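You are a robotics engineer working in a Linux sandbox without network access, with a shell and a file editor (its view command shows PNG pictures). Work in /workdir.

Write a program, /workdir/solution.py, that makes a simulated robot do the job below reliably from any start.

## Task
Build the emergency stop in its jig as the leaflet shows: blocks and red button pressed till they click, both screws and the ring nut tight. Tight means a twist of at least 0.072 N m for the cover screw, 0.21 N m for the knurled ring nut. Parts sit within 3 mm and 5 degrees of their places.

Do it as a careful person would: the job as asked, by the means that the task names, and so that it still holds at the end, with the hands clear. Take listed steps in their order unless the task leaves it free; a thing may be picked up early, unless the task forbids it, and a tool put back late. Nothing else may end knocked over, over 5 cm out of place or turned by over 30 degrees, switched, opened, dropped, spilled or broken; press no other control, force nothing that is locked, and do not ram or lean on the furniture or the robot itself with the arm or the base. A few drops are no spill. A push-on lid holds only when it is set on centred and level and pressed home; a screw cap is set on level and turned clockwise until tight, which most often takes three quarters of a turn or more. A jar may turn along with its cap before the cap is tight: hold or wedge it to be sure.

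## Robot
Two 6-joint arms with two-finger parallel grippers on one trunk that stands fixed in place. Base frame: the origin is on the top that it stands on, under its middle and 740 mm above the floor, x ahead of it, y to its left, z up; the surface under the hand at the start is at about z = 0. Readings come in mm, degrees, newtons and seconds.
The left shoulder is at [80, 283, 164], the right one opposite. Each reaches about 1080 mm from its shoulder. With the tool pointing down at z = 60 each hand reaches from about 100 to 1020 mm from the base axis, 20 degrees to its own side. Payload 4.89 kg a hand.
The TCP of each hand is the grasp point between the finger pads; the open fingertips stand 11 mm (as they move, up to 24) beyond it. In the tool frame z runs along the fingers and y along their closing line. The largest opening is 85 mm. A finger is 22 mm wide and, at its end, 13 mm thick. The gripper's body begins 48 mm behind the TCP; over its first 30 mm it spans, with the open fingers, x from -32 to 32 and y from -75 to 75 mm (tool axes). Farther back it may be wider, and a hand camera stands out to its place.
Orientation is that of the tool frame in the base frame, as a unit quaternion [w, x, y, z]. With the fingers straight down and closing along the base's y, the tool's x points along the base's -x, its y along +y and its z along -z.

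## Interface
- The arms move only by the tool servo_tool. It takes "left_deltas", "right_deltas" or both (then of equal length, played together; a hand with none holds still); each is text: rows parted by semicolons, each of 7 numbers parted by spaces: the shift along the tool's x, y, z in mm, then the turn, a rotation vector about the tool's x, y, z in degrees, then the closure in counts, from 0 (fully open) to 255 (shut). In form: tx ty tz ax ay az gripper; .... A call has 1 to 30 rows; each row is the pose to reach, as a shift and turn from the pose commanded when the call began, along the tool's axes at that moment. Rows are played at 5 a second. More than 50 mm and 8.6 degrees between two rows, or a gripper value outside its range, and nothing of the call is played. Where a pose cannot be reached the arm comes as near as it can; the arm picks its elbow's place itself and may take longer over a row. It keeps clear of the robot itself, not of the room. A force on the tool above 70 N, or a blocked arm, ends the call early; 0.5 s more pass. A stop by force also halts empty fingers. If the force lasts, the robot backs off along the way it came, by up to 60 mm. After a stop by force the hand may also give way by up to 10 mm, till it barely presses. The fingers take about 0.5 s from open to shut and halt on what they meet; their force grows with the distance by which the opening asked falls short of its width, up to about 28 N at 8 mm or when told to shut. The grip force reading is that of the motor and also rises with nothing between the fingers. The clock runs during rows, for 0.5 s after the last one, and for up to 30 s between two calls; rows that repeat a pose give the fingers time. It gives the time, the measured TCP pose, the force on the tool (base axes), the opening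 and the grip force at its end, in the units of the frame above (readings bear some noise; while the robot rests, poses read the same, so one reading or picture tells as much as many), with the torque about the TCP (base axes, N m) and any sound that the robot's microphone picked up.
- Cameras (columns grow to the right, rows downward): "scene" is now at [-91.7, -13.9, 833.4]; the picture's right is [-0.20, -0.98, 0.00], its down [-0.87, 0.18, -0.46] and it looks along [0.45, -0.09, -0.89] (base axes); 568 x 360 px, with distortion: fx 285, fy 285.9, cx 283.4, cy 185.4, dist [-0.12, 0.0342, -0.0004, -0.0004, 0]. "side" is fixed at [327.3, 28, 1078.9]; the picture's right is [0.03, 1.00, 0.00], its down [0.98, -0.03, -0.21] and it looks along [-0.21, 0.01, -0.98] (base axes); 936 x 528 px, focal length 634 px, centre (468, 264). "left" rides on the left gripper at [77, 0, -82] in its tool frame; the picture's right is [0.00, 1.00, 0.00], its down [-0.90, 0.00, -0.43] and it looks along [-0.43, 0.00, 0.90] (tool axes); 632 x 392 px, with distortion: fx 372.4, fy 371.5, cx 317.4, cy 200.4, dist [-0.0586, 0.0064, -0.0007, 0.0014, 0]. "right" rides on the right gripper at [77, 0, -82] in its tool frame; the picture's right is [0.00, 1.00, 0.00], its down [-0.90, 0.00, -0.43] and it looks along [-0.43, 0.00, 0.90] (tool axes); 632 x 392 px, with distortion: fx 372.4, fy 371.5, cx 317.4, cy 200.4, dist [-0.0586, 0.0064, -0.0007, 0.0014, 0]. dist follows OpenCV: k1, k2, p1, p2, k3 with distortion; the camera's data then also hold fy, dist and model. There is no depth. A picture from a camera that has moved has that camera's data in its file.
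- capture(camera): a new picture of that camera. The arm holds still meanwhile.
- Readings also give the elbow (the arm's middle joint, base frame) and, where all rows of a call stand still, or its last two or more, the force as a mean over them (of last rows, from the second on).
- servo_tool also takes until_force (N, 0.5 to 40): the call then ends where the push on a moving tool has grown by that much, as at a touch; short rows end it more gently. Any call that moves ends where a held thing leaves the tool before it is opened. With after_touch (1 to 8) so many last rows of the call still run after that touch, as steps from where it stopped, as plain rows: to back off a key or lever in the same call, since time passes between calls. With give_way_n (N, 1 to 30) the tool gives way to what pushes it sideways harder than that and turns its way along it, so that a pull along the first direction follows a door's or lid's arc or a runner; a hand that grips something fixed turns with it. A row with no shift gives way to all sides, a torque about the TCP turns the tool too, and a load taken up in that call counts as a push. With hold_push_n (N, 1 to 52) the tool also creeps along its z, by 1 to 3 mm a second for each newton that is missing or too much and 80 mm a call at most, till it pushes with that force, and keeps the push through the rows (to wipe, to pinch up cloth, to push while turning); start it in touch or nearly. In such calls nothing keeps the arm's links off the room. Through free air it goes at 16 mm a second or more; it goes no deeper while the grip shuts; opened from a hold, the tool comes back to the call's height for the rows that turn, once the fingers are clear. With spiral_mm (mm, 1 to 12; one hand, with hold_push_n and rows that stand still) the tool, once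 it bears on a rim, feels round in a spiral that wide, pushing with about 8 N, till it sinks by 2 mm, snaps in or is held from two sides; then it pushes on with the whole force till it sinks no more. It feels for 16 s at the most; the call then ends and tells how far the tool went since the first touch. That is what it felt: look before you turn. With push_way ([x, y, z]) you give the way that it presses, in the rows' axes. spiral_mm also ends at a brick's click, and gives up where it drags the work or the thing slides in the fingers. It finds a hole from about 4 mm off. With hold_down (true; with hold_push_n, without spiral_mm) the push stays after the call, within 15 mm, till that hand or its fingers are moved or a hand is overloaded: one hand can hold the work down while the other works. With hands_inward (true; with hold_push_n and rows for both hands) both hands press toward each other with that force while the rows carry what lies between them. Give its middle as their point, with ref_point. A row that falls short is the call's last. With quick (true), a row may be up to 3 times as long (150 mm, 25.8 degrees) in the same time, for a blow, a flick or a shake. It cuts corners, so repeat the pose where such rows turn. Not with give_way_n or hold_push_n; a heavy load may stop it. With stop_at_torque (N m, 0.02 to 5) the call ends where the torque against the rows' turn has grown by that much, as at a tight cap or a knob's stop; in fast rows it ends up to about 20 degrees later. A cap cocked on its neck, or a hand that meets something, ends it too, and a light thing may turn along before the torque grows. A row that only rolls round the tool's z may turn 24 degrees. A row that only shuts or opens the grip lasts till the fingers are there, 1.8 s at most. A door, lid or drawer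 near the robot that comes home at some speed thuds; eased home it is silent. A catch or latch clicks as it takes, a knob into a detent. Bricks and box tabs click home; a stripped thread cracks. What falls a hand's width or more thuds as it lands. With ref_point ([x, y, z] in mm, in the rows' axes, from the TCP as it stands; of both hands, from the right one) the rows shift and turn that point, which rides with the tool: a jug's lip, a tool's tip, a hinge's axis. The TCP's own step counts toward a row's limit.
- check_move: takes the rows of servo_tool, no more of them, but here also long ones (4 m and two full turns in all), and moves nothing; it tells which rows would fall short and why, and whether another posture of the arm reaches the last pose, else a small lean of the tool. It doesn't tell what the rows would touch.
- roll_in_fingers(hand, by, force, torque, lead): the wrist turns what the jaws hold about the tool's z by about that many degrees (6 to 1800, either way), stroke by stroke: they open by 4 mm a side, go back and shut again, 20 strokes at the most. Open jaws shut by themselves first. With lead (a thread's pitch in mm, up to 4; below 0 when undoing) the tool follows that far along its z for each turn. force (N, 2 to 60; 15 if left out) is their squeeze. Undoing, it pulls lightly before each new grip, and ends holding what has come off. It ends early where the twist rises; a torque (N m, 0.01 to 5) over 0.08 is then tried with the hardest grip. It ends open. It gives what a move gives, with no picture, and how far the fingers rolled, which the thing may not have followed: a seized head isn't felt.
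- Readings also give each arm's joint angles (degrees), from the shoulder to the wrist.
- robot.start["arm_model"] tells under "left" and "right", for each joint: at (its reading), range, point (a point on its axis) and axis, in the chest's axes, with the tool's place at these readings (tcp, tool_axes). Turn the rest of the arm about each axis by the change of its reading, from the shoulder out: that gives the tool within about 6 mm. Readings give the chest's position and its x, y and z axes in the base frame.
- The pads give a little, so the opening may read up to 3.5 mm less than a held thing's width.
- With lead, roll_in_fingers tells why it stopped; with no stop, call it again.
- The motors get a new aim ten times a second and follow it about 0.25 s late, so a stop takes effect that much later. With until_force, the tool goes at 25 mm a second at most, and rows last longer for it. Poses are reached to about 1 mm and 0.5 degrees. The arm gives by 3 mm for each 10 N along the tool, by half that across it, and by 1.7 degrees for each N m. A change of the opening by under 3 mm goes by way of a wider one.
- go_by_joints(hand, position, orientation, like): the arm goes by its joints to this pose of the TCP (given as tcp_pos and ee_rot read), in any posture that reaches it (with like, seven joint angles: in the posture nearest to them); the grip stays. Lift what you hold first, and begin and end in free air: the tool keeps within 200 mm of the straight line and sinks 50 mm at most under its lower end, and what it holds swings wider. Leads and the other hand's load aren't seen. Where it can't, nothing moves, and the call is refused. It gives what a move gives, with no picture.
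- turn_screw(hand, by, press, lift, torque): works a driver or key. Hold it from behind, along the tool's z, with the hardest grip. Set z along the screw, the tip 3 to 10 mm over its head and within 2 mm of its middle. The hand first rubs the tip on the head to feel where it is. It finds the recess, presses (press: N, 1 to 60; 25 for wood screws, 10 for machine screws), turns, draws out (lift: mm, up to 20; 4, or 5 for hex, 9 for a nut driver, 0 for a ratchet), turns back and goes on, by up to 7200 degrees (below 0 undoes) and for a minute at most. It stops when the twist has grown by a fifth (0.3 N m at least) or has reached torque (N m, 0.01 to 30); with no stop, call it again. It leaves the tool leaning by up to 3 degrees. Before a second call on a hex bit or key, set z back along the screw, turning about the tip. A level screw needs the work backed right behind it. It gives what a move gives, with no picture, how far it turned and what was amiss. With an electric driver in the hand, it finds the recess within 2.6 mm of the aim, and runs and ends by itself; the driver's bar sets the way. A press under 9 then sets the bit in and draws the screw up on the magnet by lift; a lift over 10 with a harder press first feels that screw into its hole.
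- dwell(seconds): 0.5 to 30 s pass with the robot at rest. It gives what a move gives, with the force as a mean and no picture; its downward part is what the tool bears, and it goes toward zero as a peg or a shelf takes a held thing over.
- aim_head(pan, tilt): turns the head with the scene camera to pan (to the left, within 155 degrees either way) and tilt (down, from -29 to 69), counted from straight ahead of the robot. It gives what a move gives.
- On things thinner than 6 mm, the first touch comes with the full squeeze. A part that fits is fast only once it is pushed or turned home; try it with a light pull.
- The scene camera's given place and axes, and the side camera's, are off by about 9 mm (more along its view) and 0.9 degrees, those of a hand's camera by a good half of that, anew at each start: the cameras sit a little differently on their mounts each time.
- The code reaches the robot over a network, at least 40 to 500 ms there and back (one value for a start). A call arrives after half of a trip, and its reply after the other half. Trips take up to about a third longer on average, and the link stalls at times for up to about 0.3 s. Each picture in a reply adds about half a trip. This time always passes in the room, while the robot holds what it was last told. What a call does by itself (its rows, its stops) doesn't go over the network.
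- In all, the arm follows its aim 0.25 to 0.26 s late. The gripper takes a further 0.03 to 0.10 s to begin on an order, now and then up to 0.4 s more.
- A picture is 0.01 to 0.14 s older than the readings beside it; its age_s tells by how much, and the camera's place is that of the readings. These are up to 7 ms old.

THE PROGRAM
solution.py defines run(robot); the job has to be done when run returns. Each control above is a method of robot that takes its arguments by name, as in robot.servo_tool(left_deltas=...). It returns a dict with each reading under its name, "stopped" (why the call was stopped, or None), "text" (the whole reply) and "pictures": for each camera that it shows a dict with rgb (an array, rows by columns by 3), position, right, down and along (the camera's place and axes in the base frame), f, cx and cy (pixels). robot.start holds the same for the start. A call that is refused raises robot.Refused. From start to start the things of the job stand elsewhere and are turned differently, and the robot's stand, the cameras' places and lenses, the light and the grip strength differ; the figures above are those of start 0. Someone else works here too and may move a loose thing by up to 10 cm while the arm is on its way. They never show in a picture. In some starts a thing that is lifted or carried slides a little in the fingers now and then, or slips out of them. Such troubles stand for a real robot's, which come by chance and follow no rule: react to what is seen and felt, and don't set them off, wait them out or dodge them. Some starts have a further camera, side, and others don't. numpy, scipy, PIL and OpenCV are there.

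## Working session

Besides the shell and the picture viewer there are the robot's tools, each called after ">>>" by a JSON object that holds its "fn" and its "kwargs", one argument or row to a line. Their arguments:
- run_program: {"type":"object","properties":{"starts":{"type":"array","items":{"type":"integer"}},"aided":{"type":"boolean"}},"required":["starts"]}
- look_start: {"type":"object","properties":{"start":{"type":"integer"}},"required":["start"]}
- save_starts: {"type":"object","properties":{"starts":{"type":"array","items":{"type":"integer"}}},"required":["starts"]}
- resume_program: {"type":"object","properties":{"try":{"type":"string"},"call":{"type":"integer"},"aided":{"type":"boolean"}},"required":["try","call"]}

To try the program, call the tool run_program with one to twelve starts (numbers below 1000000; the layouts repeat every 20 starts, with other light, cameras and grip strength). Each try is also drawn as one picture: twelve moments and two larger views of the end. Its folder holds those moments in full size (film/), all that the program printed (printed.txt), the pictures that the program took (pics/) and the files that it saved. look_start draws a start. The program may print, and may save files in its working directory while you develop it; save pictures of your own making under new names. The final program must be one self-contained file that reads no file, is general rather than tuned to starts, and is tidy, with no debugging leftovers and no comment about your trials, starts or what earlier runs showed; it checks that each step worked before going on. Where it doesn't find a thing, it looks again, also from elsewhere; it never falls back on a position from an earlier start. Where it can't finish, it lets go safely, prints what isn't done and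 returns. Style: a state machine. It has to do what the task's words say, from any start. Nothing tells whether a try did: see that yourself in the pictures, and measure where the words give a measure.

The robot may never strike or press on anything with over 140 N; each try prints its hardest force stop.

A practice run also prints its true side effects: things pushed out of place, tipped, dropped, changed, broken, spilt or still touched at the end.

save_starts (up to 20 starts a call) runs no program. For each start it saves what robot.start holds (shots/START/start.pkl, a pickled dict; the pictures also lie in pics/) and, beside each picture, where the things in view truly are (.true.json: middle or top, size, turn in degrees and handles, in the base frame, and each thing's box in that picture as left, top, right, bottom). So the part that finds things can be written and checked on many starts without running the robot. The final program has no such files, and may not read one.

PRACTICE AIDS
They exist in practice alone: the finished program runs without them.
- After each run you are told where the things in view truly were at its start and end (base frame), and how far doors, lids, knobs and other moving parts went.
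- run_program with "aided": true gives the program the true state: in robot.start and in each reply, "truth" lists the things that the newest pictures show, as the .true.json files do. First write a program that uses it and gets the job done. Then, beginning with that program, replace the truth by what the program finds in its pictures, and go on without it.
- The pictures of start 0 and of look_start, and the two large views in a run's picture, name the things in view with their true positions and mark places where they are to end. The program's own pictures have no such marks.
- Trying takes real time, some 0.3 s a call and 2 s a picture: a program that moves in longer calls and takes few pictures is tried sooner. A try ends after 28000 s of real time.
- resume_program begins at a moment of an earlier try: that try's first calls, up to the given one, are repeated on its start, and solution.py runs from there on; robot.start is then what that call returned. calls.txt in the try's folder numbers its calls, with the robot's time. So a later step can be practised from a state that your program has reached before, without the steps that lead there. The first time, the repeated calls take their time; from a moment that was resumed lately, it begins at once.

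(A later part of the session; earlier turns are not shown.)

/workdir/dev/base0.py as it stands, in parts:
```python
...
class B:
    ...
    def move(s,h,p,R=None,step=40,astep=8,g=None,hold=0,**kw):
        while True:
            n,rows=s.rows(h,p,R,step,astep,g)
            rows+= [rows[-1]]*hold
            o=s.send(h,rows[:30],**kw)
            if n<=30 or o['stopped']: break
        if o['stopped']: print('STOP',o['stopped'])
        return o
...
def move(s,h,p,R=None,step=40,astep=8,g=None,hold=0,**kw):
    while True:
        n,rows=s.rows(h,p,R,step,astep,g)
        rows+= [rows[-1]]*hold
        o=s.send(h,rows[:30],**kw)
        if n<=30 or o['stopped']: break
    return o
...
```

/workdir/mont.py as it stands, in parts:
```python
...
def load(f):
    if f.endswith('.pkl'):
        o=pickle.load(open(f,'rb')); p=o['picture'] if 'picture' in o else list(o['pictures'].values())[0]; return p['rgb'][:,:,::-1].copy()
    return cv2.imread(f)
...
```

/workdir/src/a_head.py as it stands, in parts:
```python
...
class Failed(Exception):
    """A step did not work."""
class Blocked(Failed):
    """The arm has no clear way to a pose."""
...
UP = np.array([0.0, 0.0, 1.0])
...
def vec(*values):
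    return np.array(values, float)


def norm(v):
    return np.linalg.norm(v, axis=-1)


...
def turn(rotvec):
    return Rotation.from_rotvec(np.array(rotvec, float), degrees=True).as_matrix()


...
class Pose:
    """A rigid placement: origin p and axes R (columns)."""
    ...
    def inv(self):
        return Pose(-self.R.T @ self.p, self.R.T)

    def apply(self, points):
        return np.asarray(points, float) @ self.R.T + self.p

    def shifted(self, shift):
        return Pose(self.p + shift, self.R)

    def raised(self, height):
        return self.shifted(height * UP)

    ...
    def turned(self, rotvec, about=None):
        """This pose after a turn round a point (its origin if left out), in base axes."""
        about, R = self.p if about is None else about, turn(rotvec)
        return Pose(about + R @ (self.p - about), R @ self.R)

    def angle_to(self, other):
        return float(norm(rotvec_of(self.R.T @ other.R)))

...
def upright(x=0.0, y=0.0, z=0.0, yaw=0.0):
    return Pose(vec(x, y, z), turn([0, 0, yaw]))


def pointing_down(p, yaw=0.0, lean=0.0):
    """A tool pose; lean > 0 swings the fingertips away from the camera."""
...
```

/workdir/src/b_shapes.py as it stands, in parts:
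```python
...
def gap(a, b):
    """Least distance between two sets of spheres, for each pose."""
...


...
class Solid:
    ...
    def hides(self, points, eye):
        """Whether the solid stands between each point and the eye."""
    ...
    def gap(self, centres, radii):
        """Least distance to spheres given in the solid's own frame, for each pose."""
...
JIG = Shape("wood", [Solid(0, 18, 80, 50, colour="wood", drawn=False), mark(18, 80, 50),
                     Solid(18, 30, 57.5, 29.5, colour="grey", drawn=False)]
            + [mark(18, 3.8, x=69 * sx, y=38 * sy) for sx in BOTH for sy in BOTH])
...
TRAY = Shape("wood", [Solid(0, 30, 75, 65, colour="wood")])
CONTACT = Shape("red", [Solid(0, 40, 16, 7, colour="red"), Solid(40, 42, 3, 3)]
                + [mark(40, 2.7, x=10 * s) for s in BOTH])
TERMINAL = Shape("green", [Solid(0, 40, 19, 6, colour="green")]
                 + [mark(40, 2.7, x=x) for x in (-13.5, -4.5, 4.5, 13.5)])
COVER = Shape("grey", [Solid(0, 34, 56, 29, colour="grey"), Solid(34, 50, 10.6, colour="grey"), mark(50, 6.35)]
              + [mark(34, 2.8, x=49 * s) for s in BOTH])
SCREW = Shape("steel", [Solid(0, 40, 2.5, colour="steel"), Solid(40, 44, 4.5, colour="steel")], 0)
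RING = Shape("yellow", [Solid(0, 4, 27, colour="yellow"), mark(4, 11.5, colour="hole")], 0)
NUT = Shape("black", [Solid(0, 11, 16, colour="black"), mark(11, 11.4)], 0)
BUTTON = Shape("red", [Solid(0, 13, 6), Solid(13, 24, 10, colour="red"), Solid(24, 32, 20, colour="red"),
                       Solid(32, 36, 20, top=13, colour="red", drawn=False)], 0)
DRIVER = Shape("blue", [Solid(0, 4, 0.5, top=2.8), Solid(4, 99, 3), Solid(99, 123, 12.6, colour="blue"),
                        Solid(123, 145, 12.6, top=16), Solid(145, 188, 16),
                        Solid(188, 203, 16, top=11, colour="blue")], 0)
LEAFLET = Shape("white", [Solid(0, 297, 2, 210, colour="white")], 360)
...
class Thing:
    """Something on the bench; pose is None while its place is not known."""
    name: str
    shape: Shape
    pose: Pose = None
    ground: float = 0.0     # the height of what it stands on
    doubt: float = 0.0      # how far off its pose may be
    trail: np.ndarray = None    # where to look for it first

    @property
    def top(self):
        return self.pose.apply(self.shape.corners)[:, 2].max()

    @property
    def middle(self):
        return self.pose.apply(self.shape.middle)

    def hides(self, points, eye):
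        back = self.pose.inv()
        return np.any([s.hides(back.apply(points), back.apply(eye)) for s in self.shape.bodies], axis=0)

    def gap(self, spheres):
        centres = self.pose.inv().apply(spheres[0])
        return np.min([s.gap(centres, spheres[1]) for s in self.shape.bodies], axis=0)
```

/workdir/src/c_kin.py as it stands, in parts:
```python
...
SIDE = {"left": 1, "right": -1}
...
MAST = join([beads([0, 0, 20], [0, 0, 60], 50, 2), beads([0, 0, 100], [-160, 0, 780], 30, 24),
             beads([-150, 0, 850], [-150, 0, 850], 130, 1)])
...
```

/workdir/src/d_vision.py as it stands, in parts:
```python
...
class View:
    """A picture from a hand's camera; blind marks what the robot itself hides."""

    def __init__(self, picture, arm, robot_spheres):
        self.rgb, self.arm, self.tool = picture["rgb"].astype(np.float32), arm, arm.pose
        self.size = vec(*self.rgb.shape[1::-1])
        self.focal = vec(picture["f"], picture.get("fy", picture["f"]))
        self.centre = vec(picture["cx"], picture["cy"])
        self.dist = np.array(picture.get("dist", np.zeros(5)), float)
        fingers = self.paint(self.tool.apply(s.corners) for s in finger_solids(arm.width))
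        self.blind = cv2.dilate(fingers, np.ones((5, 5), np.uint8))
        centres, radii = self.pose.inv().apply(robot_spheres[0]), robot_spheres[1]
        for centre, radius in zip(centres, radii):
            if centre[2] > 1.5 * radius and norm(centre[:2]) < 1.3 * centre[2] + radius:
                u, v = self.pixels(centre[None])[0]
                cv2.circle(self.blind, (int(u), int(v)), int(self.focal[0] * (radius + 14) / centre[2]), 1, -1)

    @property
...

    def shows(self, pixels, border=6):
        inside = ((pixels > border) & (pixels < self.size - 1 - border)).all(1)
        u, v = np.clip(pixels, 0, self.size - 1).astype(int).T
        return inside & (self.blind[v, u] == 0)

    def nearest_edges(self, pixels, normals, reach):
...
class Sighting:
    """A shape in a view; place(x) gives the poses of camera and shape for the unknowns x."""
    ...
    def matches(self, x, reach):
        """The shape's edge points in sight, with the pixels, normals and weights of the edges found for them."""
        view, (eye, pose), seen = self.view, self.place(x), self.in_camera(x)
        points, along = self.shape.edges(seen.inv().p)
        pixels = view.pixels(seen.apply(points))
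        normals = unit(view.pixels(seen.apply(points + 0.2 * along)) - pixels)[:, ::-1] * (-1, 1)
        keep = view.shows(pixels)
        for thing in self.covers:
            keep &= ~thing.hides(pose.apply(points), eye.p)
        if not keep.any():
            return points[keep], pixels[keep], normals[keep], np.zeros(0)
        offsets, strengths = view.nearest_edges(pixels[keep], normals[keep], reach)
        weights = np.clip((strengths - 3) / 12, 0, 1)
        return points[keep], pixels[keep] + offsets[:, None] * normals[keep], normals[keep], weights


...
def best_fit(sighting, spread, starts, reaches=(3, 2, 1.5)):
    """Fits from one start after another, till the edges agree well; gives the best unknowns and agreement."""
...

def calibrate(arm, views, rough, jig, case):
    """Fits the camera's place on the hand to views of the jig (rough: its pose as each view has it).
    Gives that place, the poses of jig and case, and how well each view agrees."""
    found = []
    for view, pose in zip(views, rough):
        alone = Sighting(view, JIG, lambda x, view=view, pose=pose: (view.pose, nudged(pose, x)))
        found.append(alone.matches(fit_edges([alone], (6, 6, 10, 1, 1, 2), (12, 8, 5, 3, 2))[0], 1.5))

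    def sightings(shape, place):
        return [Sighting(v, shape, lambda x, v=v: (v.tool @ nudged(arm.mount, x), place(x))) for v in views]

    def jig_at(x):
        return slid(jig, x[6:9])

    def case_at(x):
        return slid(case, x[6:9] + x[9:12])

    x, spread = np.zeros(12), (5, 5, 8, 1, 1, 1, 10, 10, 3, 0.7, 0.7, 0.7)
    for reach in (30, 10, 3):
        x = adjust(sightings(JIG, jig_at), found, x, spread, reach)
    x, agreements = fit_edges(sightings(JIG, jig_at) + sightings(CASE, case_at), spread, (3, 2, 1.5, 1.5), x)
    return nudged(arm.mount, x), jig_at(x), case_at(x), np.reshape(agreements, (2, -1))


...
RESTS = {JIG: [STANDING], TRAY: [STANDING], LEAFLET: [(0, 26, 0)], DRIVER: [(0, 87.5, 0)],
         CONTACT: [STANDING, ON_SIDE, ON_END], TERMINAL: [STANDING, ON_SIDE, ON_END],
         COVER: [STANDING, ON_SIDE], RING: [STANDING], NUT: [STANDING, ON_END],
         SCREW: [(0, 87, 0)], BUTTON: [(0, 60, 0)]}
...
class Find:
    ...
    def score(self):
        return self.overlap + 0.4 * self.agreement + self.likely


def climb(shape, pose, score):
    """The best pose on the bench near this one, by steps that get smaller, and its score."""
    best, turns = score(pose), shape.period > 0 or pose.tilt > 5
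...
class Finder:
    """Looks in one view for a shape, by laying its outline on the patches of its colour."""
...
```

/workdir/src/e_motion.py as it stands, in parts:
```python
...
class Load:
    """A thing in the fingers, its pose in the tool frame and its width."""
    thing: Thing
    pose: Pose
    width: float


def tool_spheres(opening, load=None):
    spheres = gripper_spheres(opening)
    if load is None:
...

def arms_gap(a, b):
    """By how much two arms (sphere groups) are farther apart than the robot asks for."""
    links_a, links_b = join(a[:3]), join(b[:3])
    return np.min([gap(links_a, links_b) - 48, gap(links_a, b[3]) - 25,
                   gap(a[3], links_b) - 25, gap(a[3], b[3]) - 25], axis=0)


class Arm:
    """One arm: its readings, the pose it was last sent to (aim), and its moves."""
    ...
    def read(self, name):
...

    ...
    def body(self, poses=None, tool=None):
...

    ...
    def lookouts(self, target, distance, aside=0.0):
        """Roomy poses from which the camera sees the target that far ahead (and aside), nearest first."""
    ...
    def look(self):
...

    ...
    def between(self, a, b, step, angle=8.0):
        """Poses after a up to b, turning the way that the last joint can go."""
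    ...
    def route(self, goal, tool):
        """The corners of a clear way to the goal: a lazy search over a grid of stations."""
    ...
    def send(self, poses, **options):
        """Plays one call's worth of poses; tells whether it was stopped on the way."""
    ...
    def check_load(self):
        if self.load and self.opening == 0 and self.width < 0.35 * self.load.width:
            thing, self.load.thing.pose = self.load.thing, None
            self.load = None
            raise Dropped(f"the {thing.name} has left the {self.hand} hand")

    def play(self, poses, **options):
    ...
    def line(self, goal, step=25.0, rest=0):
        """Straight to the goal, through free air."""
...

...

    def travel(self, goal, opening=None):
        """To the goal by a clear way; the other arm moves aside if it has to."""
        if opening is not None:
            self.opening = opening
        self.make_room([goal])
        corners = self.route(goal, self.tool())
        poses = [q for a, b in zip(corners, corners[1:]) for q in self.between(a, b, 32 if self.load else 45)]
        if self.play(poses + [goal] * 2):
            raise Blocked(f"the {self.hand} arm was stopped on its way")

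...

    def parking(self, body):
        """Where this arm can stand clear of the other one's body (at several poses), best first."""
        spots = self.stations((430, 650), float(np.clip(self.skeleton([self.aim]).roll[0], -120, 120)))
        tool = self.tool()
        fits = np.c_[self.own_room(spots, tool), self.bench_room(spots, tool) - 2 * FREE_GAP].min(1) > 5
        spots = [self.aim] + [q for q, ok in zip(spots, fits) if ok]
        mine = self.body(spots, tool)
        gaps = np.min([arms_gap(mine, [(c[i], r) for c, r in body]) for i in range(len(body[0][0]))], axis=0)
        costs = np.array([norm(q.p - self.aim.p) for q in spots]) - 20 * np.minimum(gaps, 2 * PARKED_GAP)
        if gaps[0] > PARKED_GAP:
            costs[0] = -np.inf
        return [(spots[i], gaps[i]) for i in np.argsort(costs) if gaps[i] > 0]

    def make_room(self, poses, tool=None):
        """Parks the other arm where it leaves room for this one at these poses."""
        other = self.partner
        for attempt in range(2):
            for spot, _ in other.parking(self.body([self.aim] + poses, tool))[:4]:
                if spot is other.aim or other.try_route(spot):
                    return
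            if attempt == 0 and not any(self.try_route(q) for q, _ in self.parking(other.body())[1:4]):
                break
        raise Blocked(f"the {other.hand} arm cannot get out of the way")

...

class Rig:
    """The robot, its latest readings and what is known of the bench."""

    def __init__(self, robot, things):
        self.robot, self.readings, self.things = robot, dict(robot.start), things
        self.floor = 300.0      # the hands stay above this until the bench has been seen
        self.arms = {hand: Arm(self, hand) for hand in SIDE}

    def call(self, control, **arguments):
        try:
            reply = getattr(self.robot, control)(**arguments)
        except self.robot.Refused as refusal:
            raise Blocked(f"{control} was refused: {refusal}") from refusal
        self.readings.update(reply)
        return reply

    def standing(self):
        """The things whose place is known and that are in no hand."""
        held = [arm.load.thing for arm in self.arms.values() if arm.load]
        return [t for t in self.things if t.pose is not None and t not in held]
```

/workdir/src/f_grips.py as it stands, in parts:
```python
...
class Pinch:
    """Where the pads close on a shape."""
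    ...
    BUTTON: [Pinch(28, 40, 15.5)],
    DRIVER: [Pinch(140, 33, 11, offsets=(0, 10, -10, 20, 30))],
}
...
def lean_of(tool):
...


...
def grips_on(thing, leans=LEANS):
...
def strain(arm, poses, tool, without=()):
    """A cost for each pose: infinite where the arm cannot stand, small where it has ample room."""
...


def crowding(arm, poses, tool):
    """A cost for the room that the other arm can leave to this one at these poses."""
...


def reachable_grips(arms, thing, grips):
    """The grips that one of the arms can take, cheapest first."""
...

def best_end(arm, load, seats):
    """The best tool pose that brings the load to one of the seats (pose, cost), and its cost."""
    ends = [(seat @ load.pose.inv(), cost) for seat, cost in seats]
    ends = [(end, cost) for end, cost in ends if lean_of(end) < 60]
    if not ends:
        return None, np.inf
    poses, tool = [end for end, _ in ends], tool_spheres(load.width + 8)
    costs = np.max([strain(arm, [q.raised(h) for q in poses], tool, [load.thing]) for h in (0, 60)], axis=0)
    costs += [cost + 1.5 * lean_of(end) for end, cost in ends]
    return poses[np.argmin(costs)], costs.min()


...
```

```bash
cd /workdir && python3 - <<'EOF'
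def sub(f,a,b,n=1):
    s=open(f).read(); assert s.count(a)>=1,(f,a); open(f,'w').write(s.replace(a,b) if n==0 else s.replace(a,b,n))
V='src/d_vision.py'; M='src/e_motion.py'; G='src/f_grips.py'
sub(V,'''    """A picture from a hand's camera; blind marks what the robot itself hides."""''','''    """A picture from a hand's camera; sight tells for each pixel how far the robot itself lets it see."""''')
sub(V,'''        self.blind = cv2.dilate(fingers, np.ones((5, 5), np.uint8))
        centres, radii = self.pose.inv().apply(robot_spheres[0]), robot_spheres[1]
        for centre, radius in zip(centres, radii):
            if centre[2] > 1.5 * radius and norm(centre[:2]) < 1.3 * centre[2] + radius:
                u, v = self.pixels(centre[None])[0]
                cv2.circle(self.blind, (int(u), int(v)), int(self.focal[0] * (radius + 14) / centre[2]), 1, -1)
''','''        self.sight = np.full(fingers.shape, np.inf, np.float32)
        spheres = zip(self.pose.inv().apply(robot_spheres[0]), robot_spheres[1])
        for centre, radius in sorted(spheres, key=lambda s: -s[0][2]):
            if centre[2] > 1.5 * radius and norm(centre[:2]) < 1.3 * centre[2] + radius:
                u, v = self.pixels(centre[None])[0]
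                cv2.circle(self.sight, (int(u), int(v)), int(self.focal[0] * (radius + 14) / centre[2]),
                           centre[2] - 0.3 * radius, -1)
        self.sight[cv2.dilate(fingers, np.ones((5, 5), np.uint8)) > 0] = 0
        self.blind = np.isfinite(self.sight).astype(np.uint8)
''')
sub(V,'''    def shows(self, pixels, border=6):
        inside = ((pixels > border) & (pixels < self.size - 1 - border)).all(1)
        u, v = np.clip(pixels, 0, self.size - 1).astype(int).T
        return inside & (self.blind[v, u] == 0)
''','''    def shows(self, points):
        """Whether points given in the camera's frame are in sight."""
        pixels = self.pixels(points)
        u, v = np.clip(pixels, 0, self.size - 1).astype(int).T
        return ((pixels > 6) & (pixels < self.size - 7)).all(1) & (points[:, 2] < self.sight[v, u])
''')
sub(V,'keep = view.shows(pixels)','keep = view.shows(seen.apply(points))')
sub(V,'''        return self.overlap + 0.4 * self.agreement + self.likely
''','''        return self.overlap + 0.4 * self.agreement + self.likely

    def credible(self, shape):
        return self.score > 0.85 and self.agreement > (0.3 if shape in (DRIVER, SCREW) else 0.55)
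''')
sub(V,'''def calibrate(''','''def fit_height(view, shape, seat, covers):
    """How far a part stands above its seat, and how well the edges then agree."""
    sighting = Sighting(view, shape, lambda x: (view.pose, seat.shifted(x)), covers)
    x, agreement = best_fit(sighting, (0.3, 0.3, 4), [z * UP for z in (0, 2.5, 5, 8)])
    return x[2], agreement


def calibrate(''')
# motion
sub(M,'''def arms_gap(a, b):''','''def arms_gap(a, b, between_hands=25.0):''')
sub(M,'gap(a[3], b[3]) - 25]','gap(a[3], b[3]) - between_hands]')
s=open(M).read()
a=s.index('    def travel(self'); b=s.index('    def parking(self')
s=s[:a]+'''    def go(self, goal):
        """To the goal by a clear way."""
        corners = self.route(goal, self.tool())
        poses = [q for a, b in zip(corners, corners[1:]) for q in self.between(a, b, 32 if self.load else 45)]
        if self.play(poses + [goal] * 2):
            raise Blocked(f"the {self.hand} arm was stopped on its way")

    def travel(self, goal, onward=()):
        """To the goal, once the other arm has left room there and at the onward poses."""
        self.make_room([goal, *onward])
        self.go(goal)

    def back_off(self, distance):
        self.line(self.aim.shifted(-distance * self.aim.R[:, 2]))

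    def open(self, opening):
        self.opening = opening
        self.send([self.aim] * 3)

'''+s[b:]
a=s.index('    def make_room(self'); b=s.index('class Rig:')
s=s[:a]+'''    def make_room(self, poses):
        """Parks the other arm where it leaves room for this one at these poses."""
        other = self.partner
        for attempt in range(2):
            for spot, _ in other.parking(self.body([self.aim] + poses))[:4]:
                if spot is other.aim or succeeds(other.go, spot):
                    return
            if attempt == 0 and not any(succeeds(self.go, q) for q, _ in self.parking(other.body())[1:4]):
                break
        raise Blocked(f"the {other.hand} arm cannot get out of the way")


def succeeds(move, *arguments):
    try:
        move(*arguments)
    except Blocked:
        return False
    return True


'''+s[b:]
s=s.replace('''        self.arms = {hand: Arm(self, hand) for hand in SIDE}
''','''        self.clicks = 0
        self.arms = {hand: Arm(self, hand) for hand in SIDE}
''')
s=s.replace('''        self.readings.update(reply)
''','''        self.readings.update(reply)
        self.clicks += any(sound in str(reply.get("heard")) for sound in ("snap", "click"))
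''')
s=s.replace('''            thing, self.load.thing.pose = self.load.thing, None
            self.load = None
''','''            thing, self.load = self.load.thing, None
            thing.pose, thing.trail = None, self.pose.p * (1 - UP)
''')
s=s.replace('''    width: float


def tool_spheres''','''    width: float
    origin: Pose = None     # the tool's pose where the thing was taken


def tool_spheres''')
open(M,'w').write(s)
# grips
sub(G,'DRIVER: [Pinch(140, 33, 11, offsets=(0, 10, -10, 20, 30))],','DRIVER: [Pinch(140, 33, 11), Pinch(112, 25, 12, cost=60)],')
s=open(G).read()
a=s.index('def best_end(')
s=s[:a]+'''def sweep_strain(arm, poses, tool, without=()):
    """A cost for the room that the hand has to roll both ways from each pose."""
    return np.sum([np.minimum(strain(arm, [q.turned(angle * UP) for q in poses], tool, without), 40)
                   for angle in (-90, -45, 45, 90)], axis=0)


def ending_at(seats, sweeping=False):
    """A function that gives the best tool pose that brings a load to one of the seats (pose, cost), and its cost."""
    def ending(arm, load):
        ends = [(seat @ load.pose.inv(), cost) for seat, cost in seats]
        ends = [(end, cost) for end, cost in ends if lean_of(end) < 60]
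        if not ends:
            return None, np.inf
        poses, tool = [end for end, _ in ends], tool_spheres(load.width + 8)
        costs = np.max([strain(arm, [q.raised(h) for q in poses], tool, [load.thing]) for h in (0, 60)], axis=0)
        costs += [cost + 1.5 * lean_of(end) for end, cost in ends]
        if sweeping:
            costs += 0.3 * sweep_strain(arm, poses, tool, [load.thing])
        return poses[np.argmin(costs)], costs.min()
    return ending


def choose_grip(arms, thing, ending, shunned=()):
    """The cheapest way to take the thing and bring it to its end, or None."""
    best = None
    for grip in reachable_grips(arms, thing, grips_on(thing)):
        if best and grip.cost > best.cost - 10:
            break
        if any(g.arm is grip.arm and g.tool.angle_to(grip.tool) < 12 for g in shunned):
            continue
        end, cost = ending(grip.arm, Load(thing, grip.tool.inv() @ thing.pose, grip.width))
        cost += grip.cost
        if cost < (best.cost if best else np.inf):
            cost += crowding(grip.arm, [grip.tool, grip.hover], tool_spheres(grip.opening))
            cost += crowding(grip.arm, [end, end.raised(60)], tool_spheres(grip.opening))
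            if cost < (best.cost if best else np.inf):
                best = replace(grip, end=end, cost=cost)
    return best


def turning_poses(arm, point, tool, without=()):
    """Upright poses at the point from which the hand can roll, with their costs, best first."""
    poses = [pointing_down(point, yaw) for yaw in range(0, 360, 15)]
    costs = np.max([strain(arm, [q.raised(h) for q in poses], tool, without) for h in (0, 50)], axis=0)
    costs += sweep_strain(arm, poses, tool, without) + [0.03 * arm.aim.angle_to(q) for q in poses]
    costs += 0.1 * norm(point - arm.aim.p) + crowding(arm, [poses[np.argmin(costs)]], tool)
    return [(poses[i], costs[i]) for i in np.argsort(costs) if costs[i] < np.inf]


def resting_places(rig, thing):
    """Seats (pose, cost) at the roomiest places on the bench, between the arms' bases and the other things."""
    others = [t for t in rig.standing() if t is not thing]
    bases = np.array([arm.base * (1 - UP) for arm in rig.arms.values()])
    outline = np.vstack([bases] + [t.pose.apply(t.shape.corners) for t in others if t.shape is not LEAFLET])
    hull = cv2.convexHull(outline[:, :2].astype(np.float32))
    spots = np.array([(x, y, 20.0) for x in range(-100, 500, 20) for y in range(-400, 401, 20)
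                      if cv2.pointPolygonTest(hull, (x, y), True) > 15])
    dots = spots[:, None], np.zeros(1)
    room = np.min([t.gap(dots) for t in others] + [gap(dots, MAST) - 30, gap(dots, (bases, np.full(2, 170)))], axis=0)
    rest = Pose(0 * UP, turn(RESTS[thing.shape][0]))
    rest = rest.shifted(-rest.apply(thing.shape.middle))
    rest = rest.raised(-rest.apply(thing.shape.corners)[:, 2].min())
    return [(upright(*spots[i, :2], 0, yaw) @ rest, max(80 - room[i], 0))
            for i in np.argsort(-room)[:16:4] for yaw in range(0, 360, 45)]
'''
open(G,'w').write(s)
EOF
cat > src/g_scout.py <<'EOF'


# ----------------------------------------------------------------- looking

OVERVIEWS = ((230, 190, 180), (230, 190, 0), (200, 300, 90), (330, 120, -90), (150, 120, 135), (380, 260, -135))
CALIBRATION_VIEWS = ((210, 0), (250, 60), (200, -30), (260, -70), (190, 25), (230, -10), (280, 40), (220, 50))
FIXED = (JIG, TRAY, LEAFLET)


class Scout:
    """Finds the things on the bench with the hands' cameras."""

    def __init__(self, rig):
        self.rig = rig

    def free_arms(self):
        return [arm for arm in self.rig.arms.values() if not arm.load]

    @staticmethod
    def look_from(arm, pose):
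        """The view from this pose, as a list that is empty if the arm cannot get there."""
        arm.opening = 85.0
        return [arm.look()] if succeeds(arm.travel, pose) else []

    def overviews(self):
        """Views of the bench from high up, each from another place."""
        for (x, y, yaw), arm in itertools.product(OVERVIEWS, self.free_arms()):
            side = SIDE[arm.hand]
            yield from self.look_from(arm, pointing_down([x, side * y, 480], side * yaw))

    def closeups(self, point, distances=(210, 300), sides=2):
        """Views of a point from several distances and sides."""
        for distance in distances:
            options = [(arm, pose) for arm in sorted(self.free_arms(), key=lambda a: norm(a.aim.p - point))
                       for pose in arm.lookouts(point, distance)]
            used = []
            for arm, pose in options:
                if len(used) < sides and all(pose.angle_to(q) > 80 for q in used):
                    used.append(pose)
                    yield from self.look_from(arm, pose)

    def finds(self, views, thing, near=None):
        """The credible finds of the thing in these views, best first."""
        others = [t for t in self.rig.standing() if t is not thing]
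        finds = [find for view in views for find in Finder(view, thing.shape, others).finds(near)]
        return sorted((f for f in finds if f.credible(thing.shape)), key=lambda f: -f.score)

    def spot(self, views, thing, near=None):
        """Gives the thing the pose of its best find, if there is one."""
        finds = self.finds(views, thing, near)
        if finds:
            thing.pose, thing.ground, thing.doubt = finds[0].pose, finds[0].ground, 2.0
        return bool(finds)

    def locate(self, thing):
        """Looks for a thing: where it was last, then over the whole bench, then place by place."""
        places = [vec(x, y, 0) for x in (130, 290, 0) for y in (0, -190, 190, -380, 380)]
        views = itertools.chain(() if thing.trail is None else self.closeups(thing.trail), self.overviews(),
                                *[self.closeups(place, (280,), 1) for place in places])
        if not any(self.spot([view], thing) for view in views):
            raise Failed(f"the {thing.name} is nowhere to be seen")

    def confirm(self, view, thing):
        """Measures a thing in a close view; one that is not there loses its pose."""
        before, middle = thing.pose, thing.middle
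        finds = self.finds([view], thing, middle)
        if not finds:
            thing.pose, thing.trail = None, middle
            return
        find = max(finds, key=lambda f: f.score + 0.3 * (norm(f.pose.apply(thing.shape.middle) - middle) < 20))
        thing.pose, thing.ground, thing.doubt = likest(find.pose, before, thing.shape), find.ground, 1.0

    def neighbour_moved(self, view, target):
        """Follows the loose things round the target; tells whether one of them has been moved."""
        moved = False
        for thing in self.rig.standing():
            if thing is not target and thing.loose and norm(thing.middle - target.middle) < 200:
                finds = self.finds([view], thing, thing.middle)
                shifts = [norm(f.pose.apply(thing.shape.middle) - thing.middle) for f in finds]
                if finds and min(shifts) > 15 and finds[0].overlap > 0.8 and finds[0].agreement > 0.7:
                    thing.pose, thing.ground, moved = finds[0].pose, finds[0].ground, True
        return moved

    def calibrate(self, arm, jig):
        """Finds the camera's place on the hand from views of the jig.  Gives the jig's pose and,
        for each way round that the case may lie, its pose and agreement."""
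        views, rough = [], []
        for distance, aside in CALIBRATION_VIEWS:
            poses = arm.lookouts(jig.middle, distance, aside)
            poses.sort(key=lambda q: -min([80] + [q.angle_to(view.tool) for view in views]))
            for view in itertools.islice((v for q in poses[:3] for v in self.look_from(arm, q)), 1):
                for find in Finder(view, JIG, []).finds(jig.pose.p, 60)[:1]:
                    views.append(view)
                    rough.append(likest(find.pose, jig.pose, JIG))
            if len(views) >= 5:
                fits = [calibrate(arm, views, rough, jig.pose, jig.pose.turned(yaw * UP)) for yaw in (0, 180)]
                mount, pose, _, agreements = max(fits, key=lambda fit: fit[3][1].mean())
                if agreements[0].mean() > 0.6 and agreements[1].mean() > 0.7:
                    arm.mount = mount
                    return pose, [(fit[2], fit[3][1].mean()) for fit in fits]
        raise Failed(f"the {arm.hand} camera's views of the jig do not agree")


def likest(pose, other, shape):
    """Among the poses in which the shape looks the same, the one that is turned most like the other."""
    if shape.period == 0 and pose.tilt < 5 and other.tilt < 5:
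        return Pose(pose.p, other.R)
    twins = [pose] + [pose @ upright(yaw=180)] * (shape.period == 180)
    return min(twins, key=other.angle_to)
EOF
python3 - <<'EOF'
s=open('/workdir/src/b_shapes.py').read()
s=s.replace('''    trail: np.ndarray = None    # where to look for it first
''','''    trail: np.ndarray = None    # where to look for it first

    @property
    def loose(self):
        return self.shape in (CONTACT, TERMINAL, COVER, SCREW, RING, NUT, BUTTON, DRIVER)
''')
open('/workdir/src/b_shapes.py','w').write(s)
s=open('/workdir/src/g_scout.py').read().replace('FIXED = (JIG, TRAY, LEAFLET)\n','')
open('/workdir/src/g_scout.py','w').write(s)
EOF
```

```text
(no output)
```

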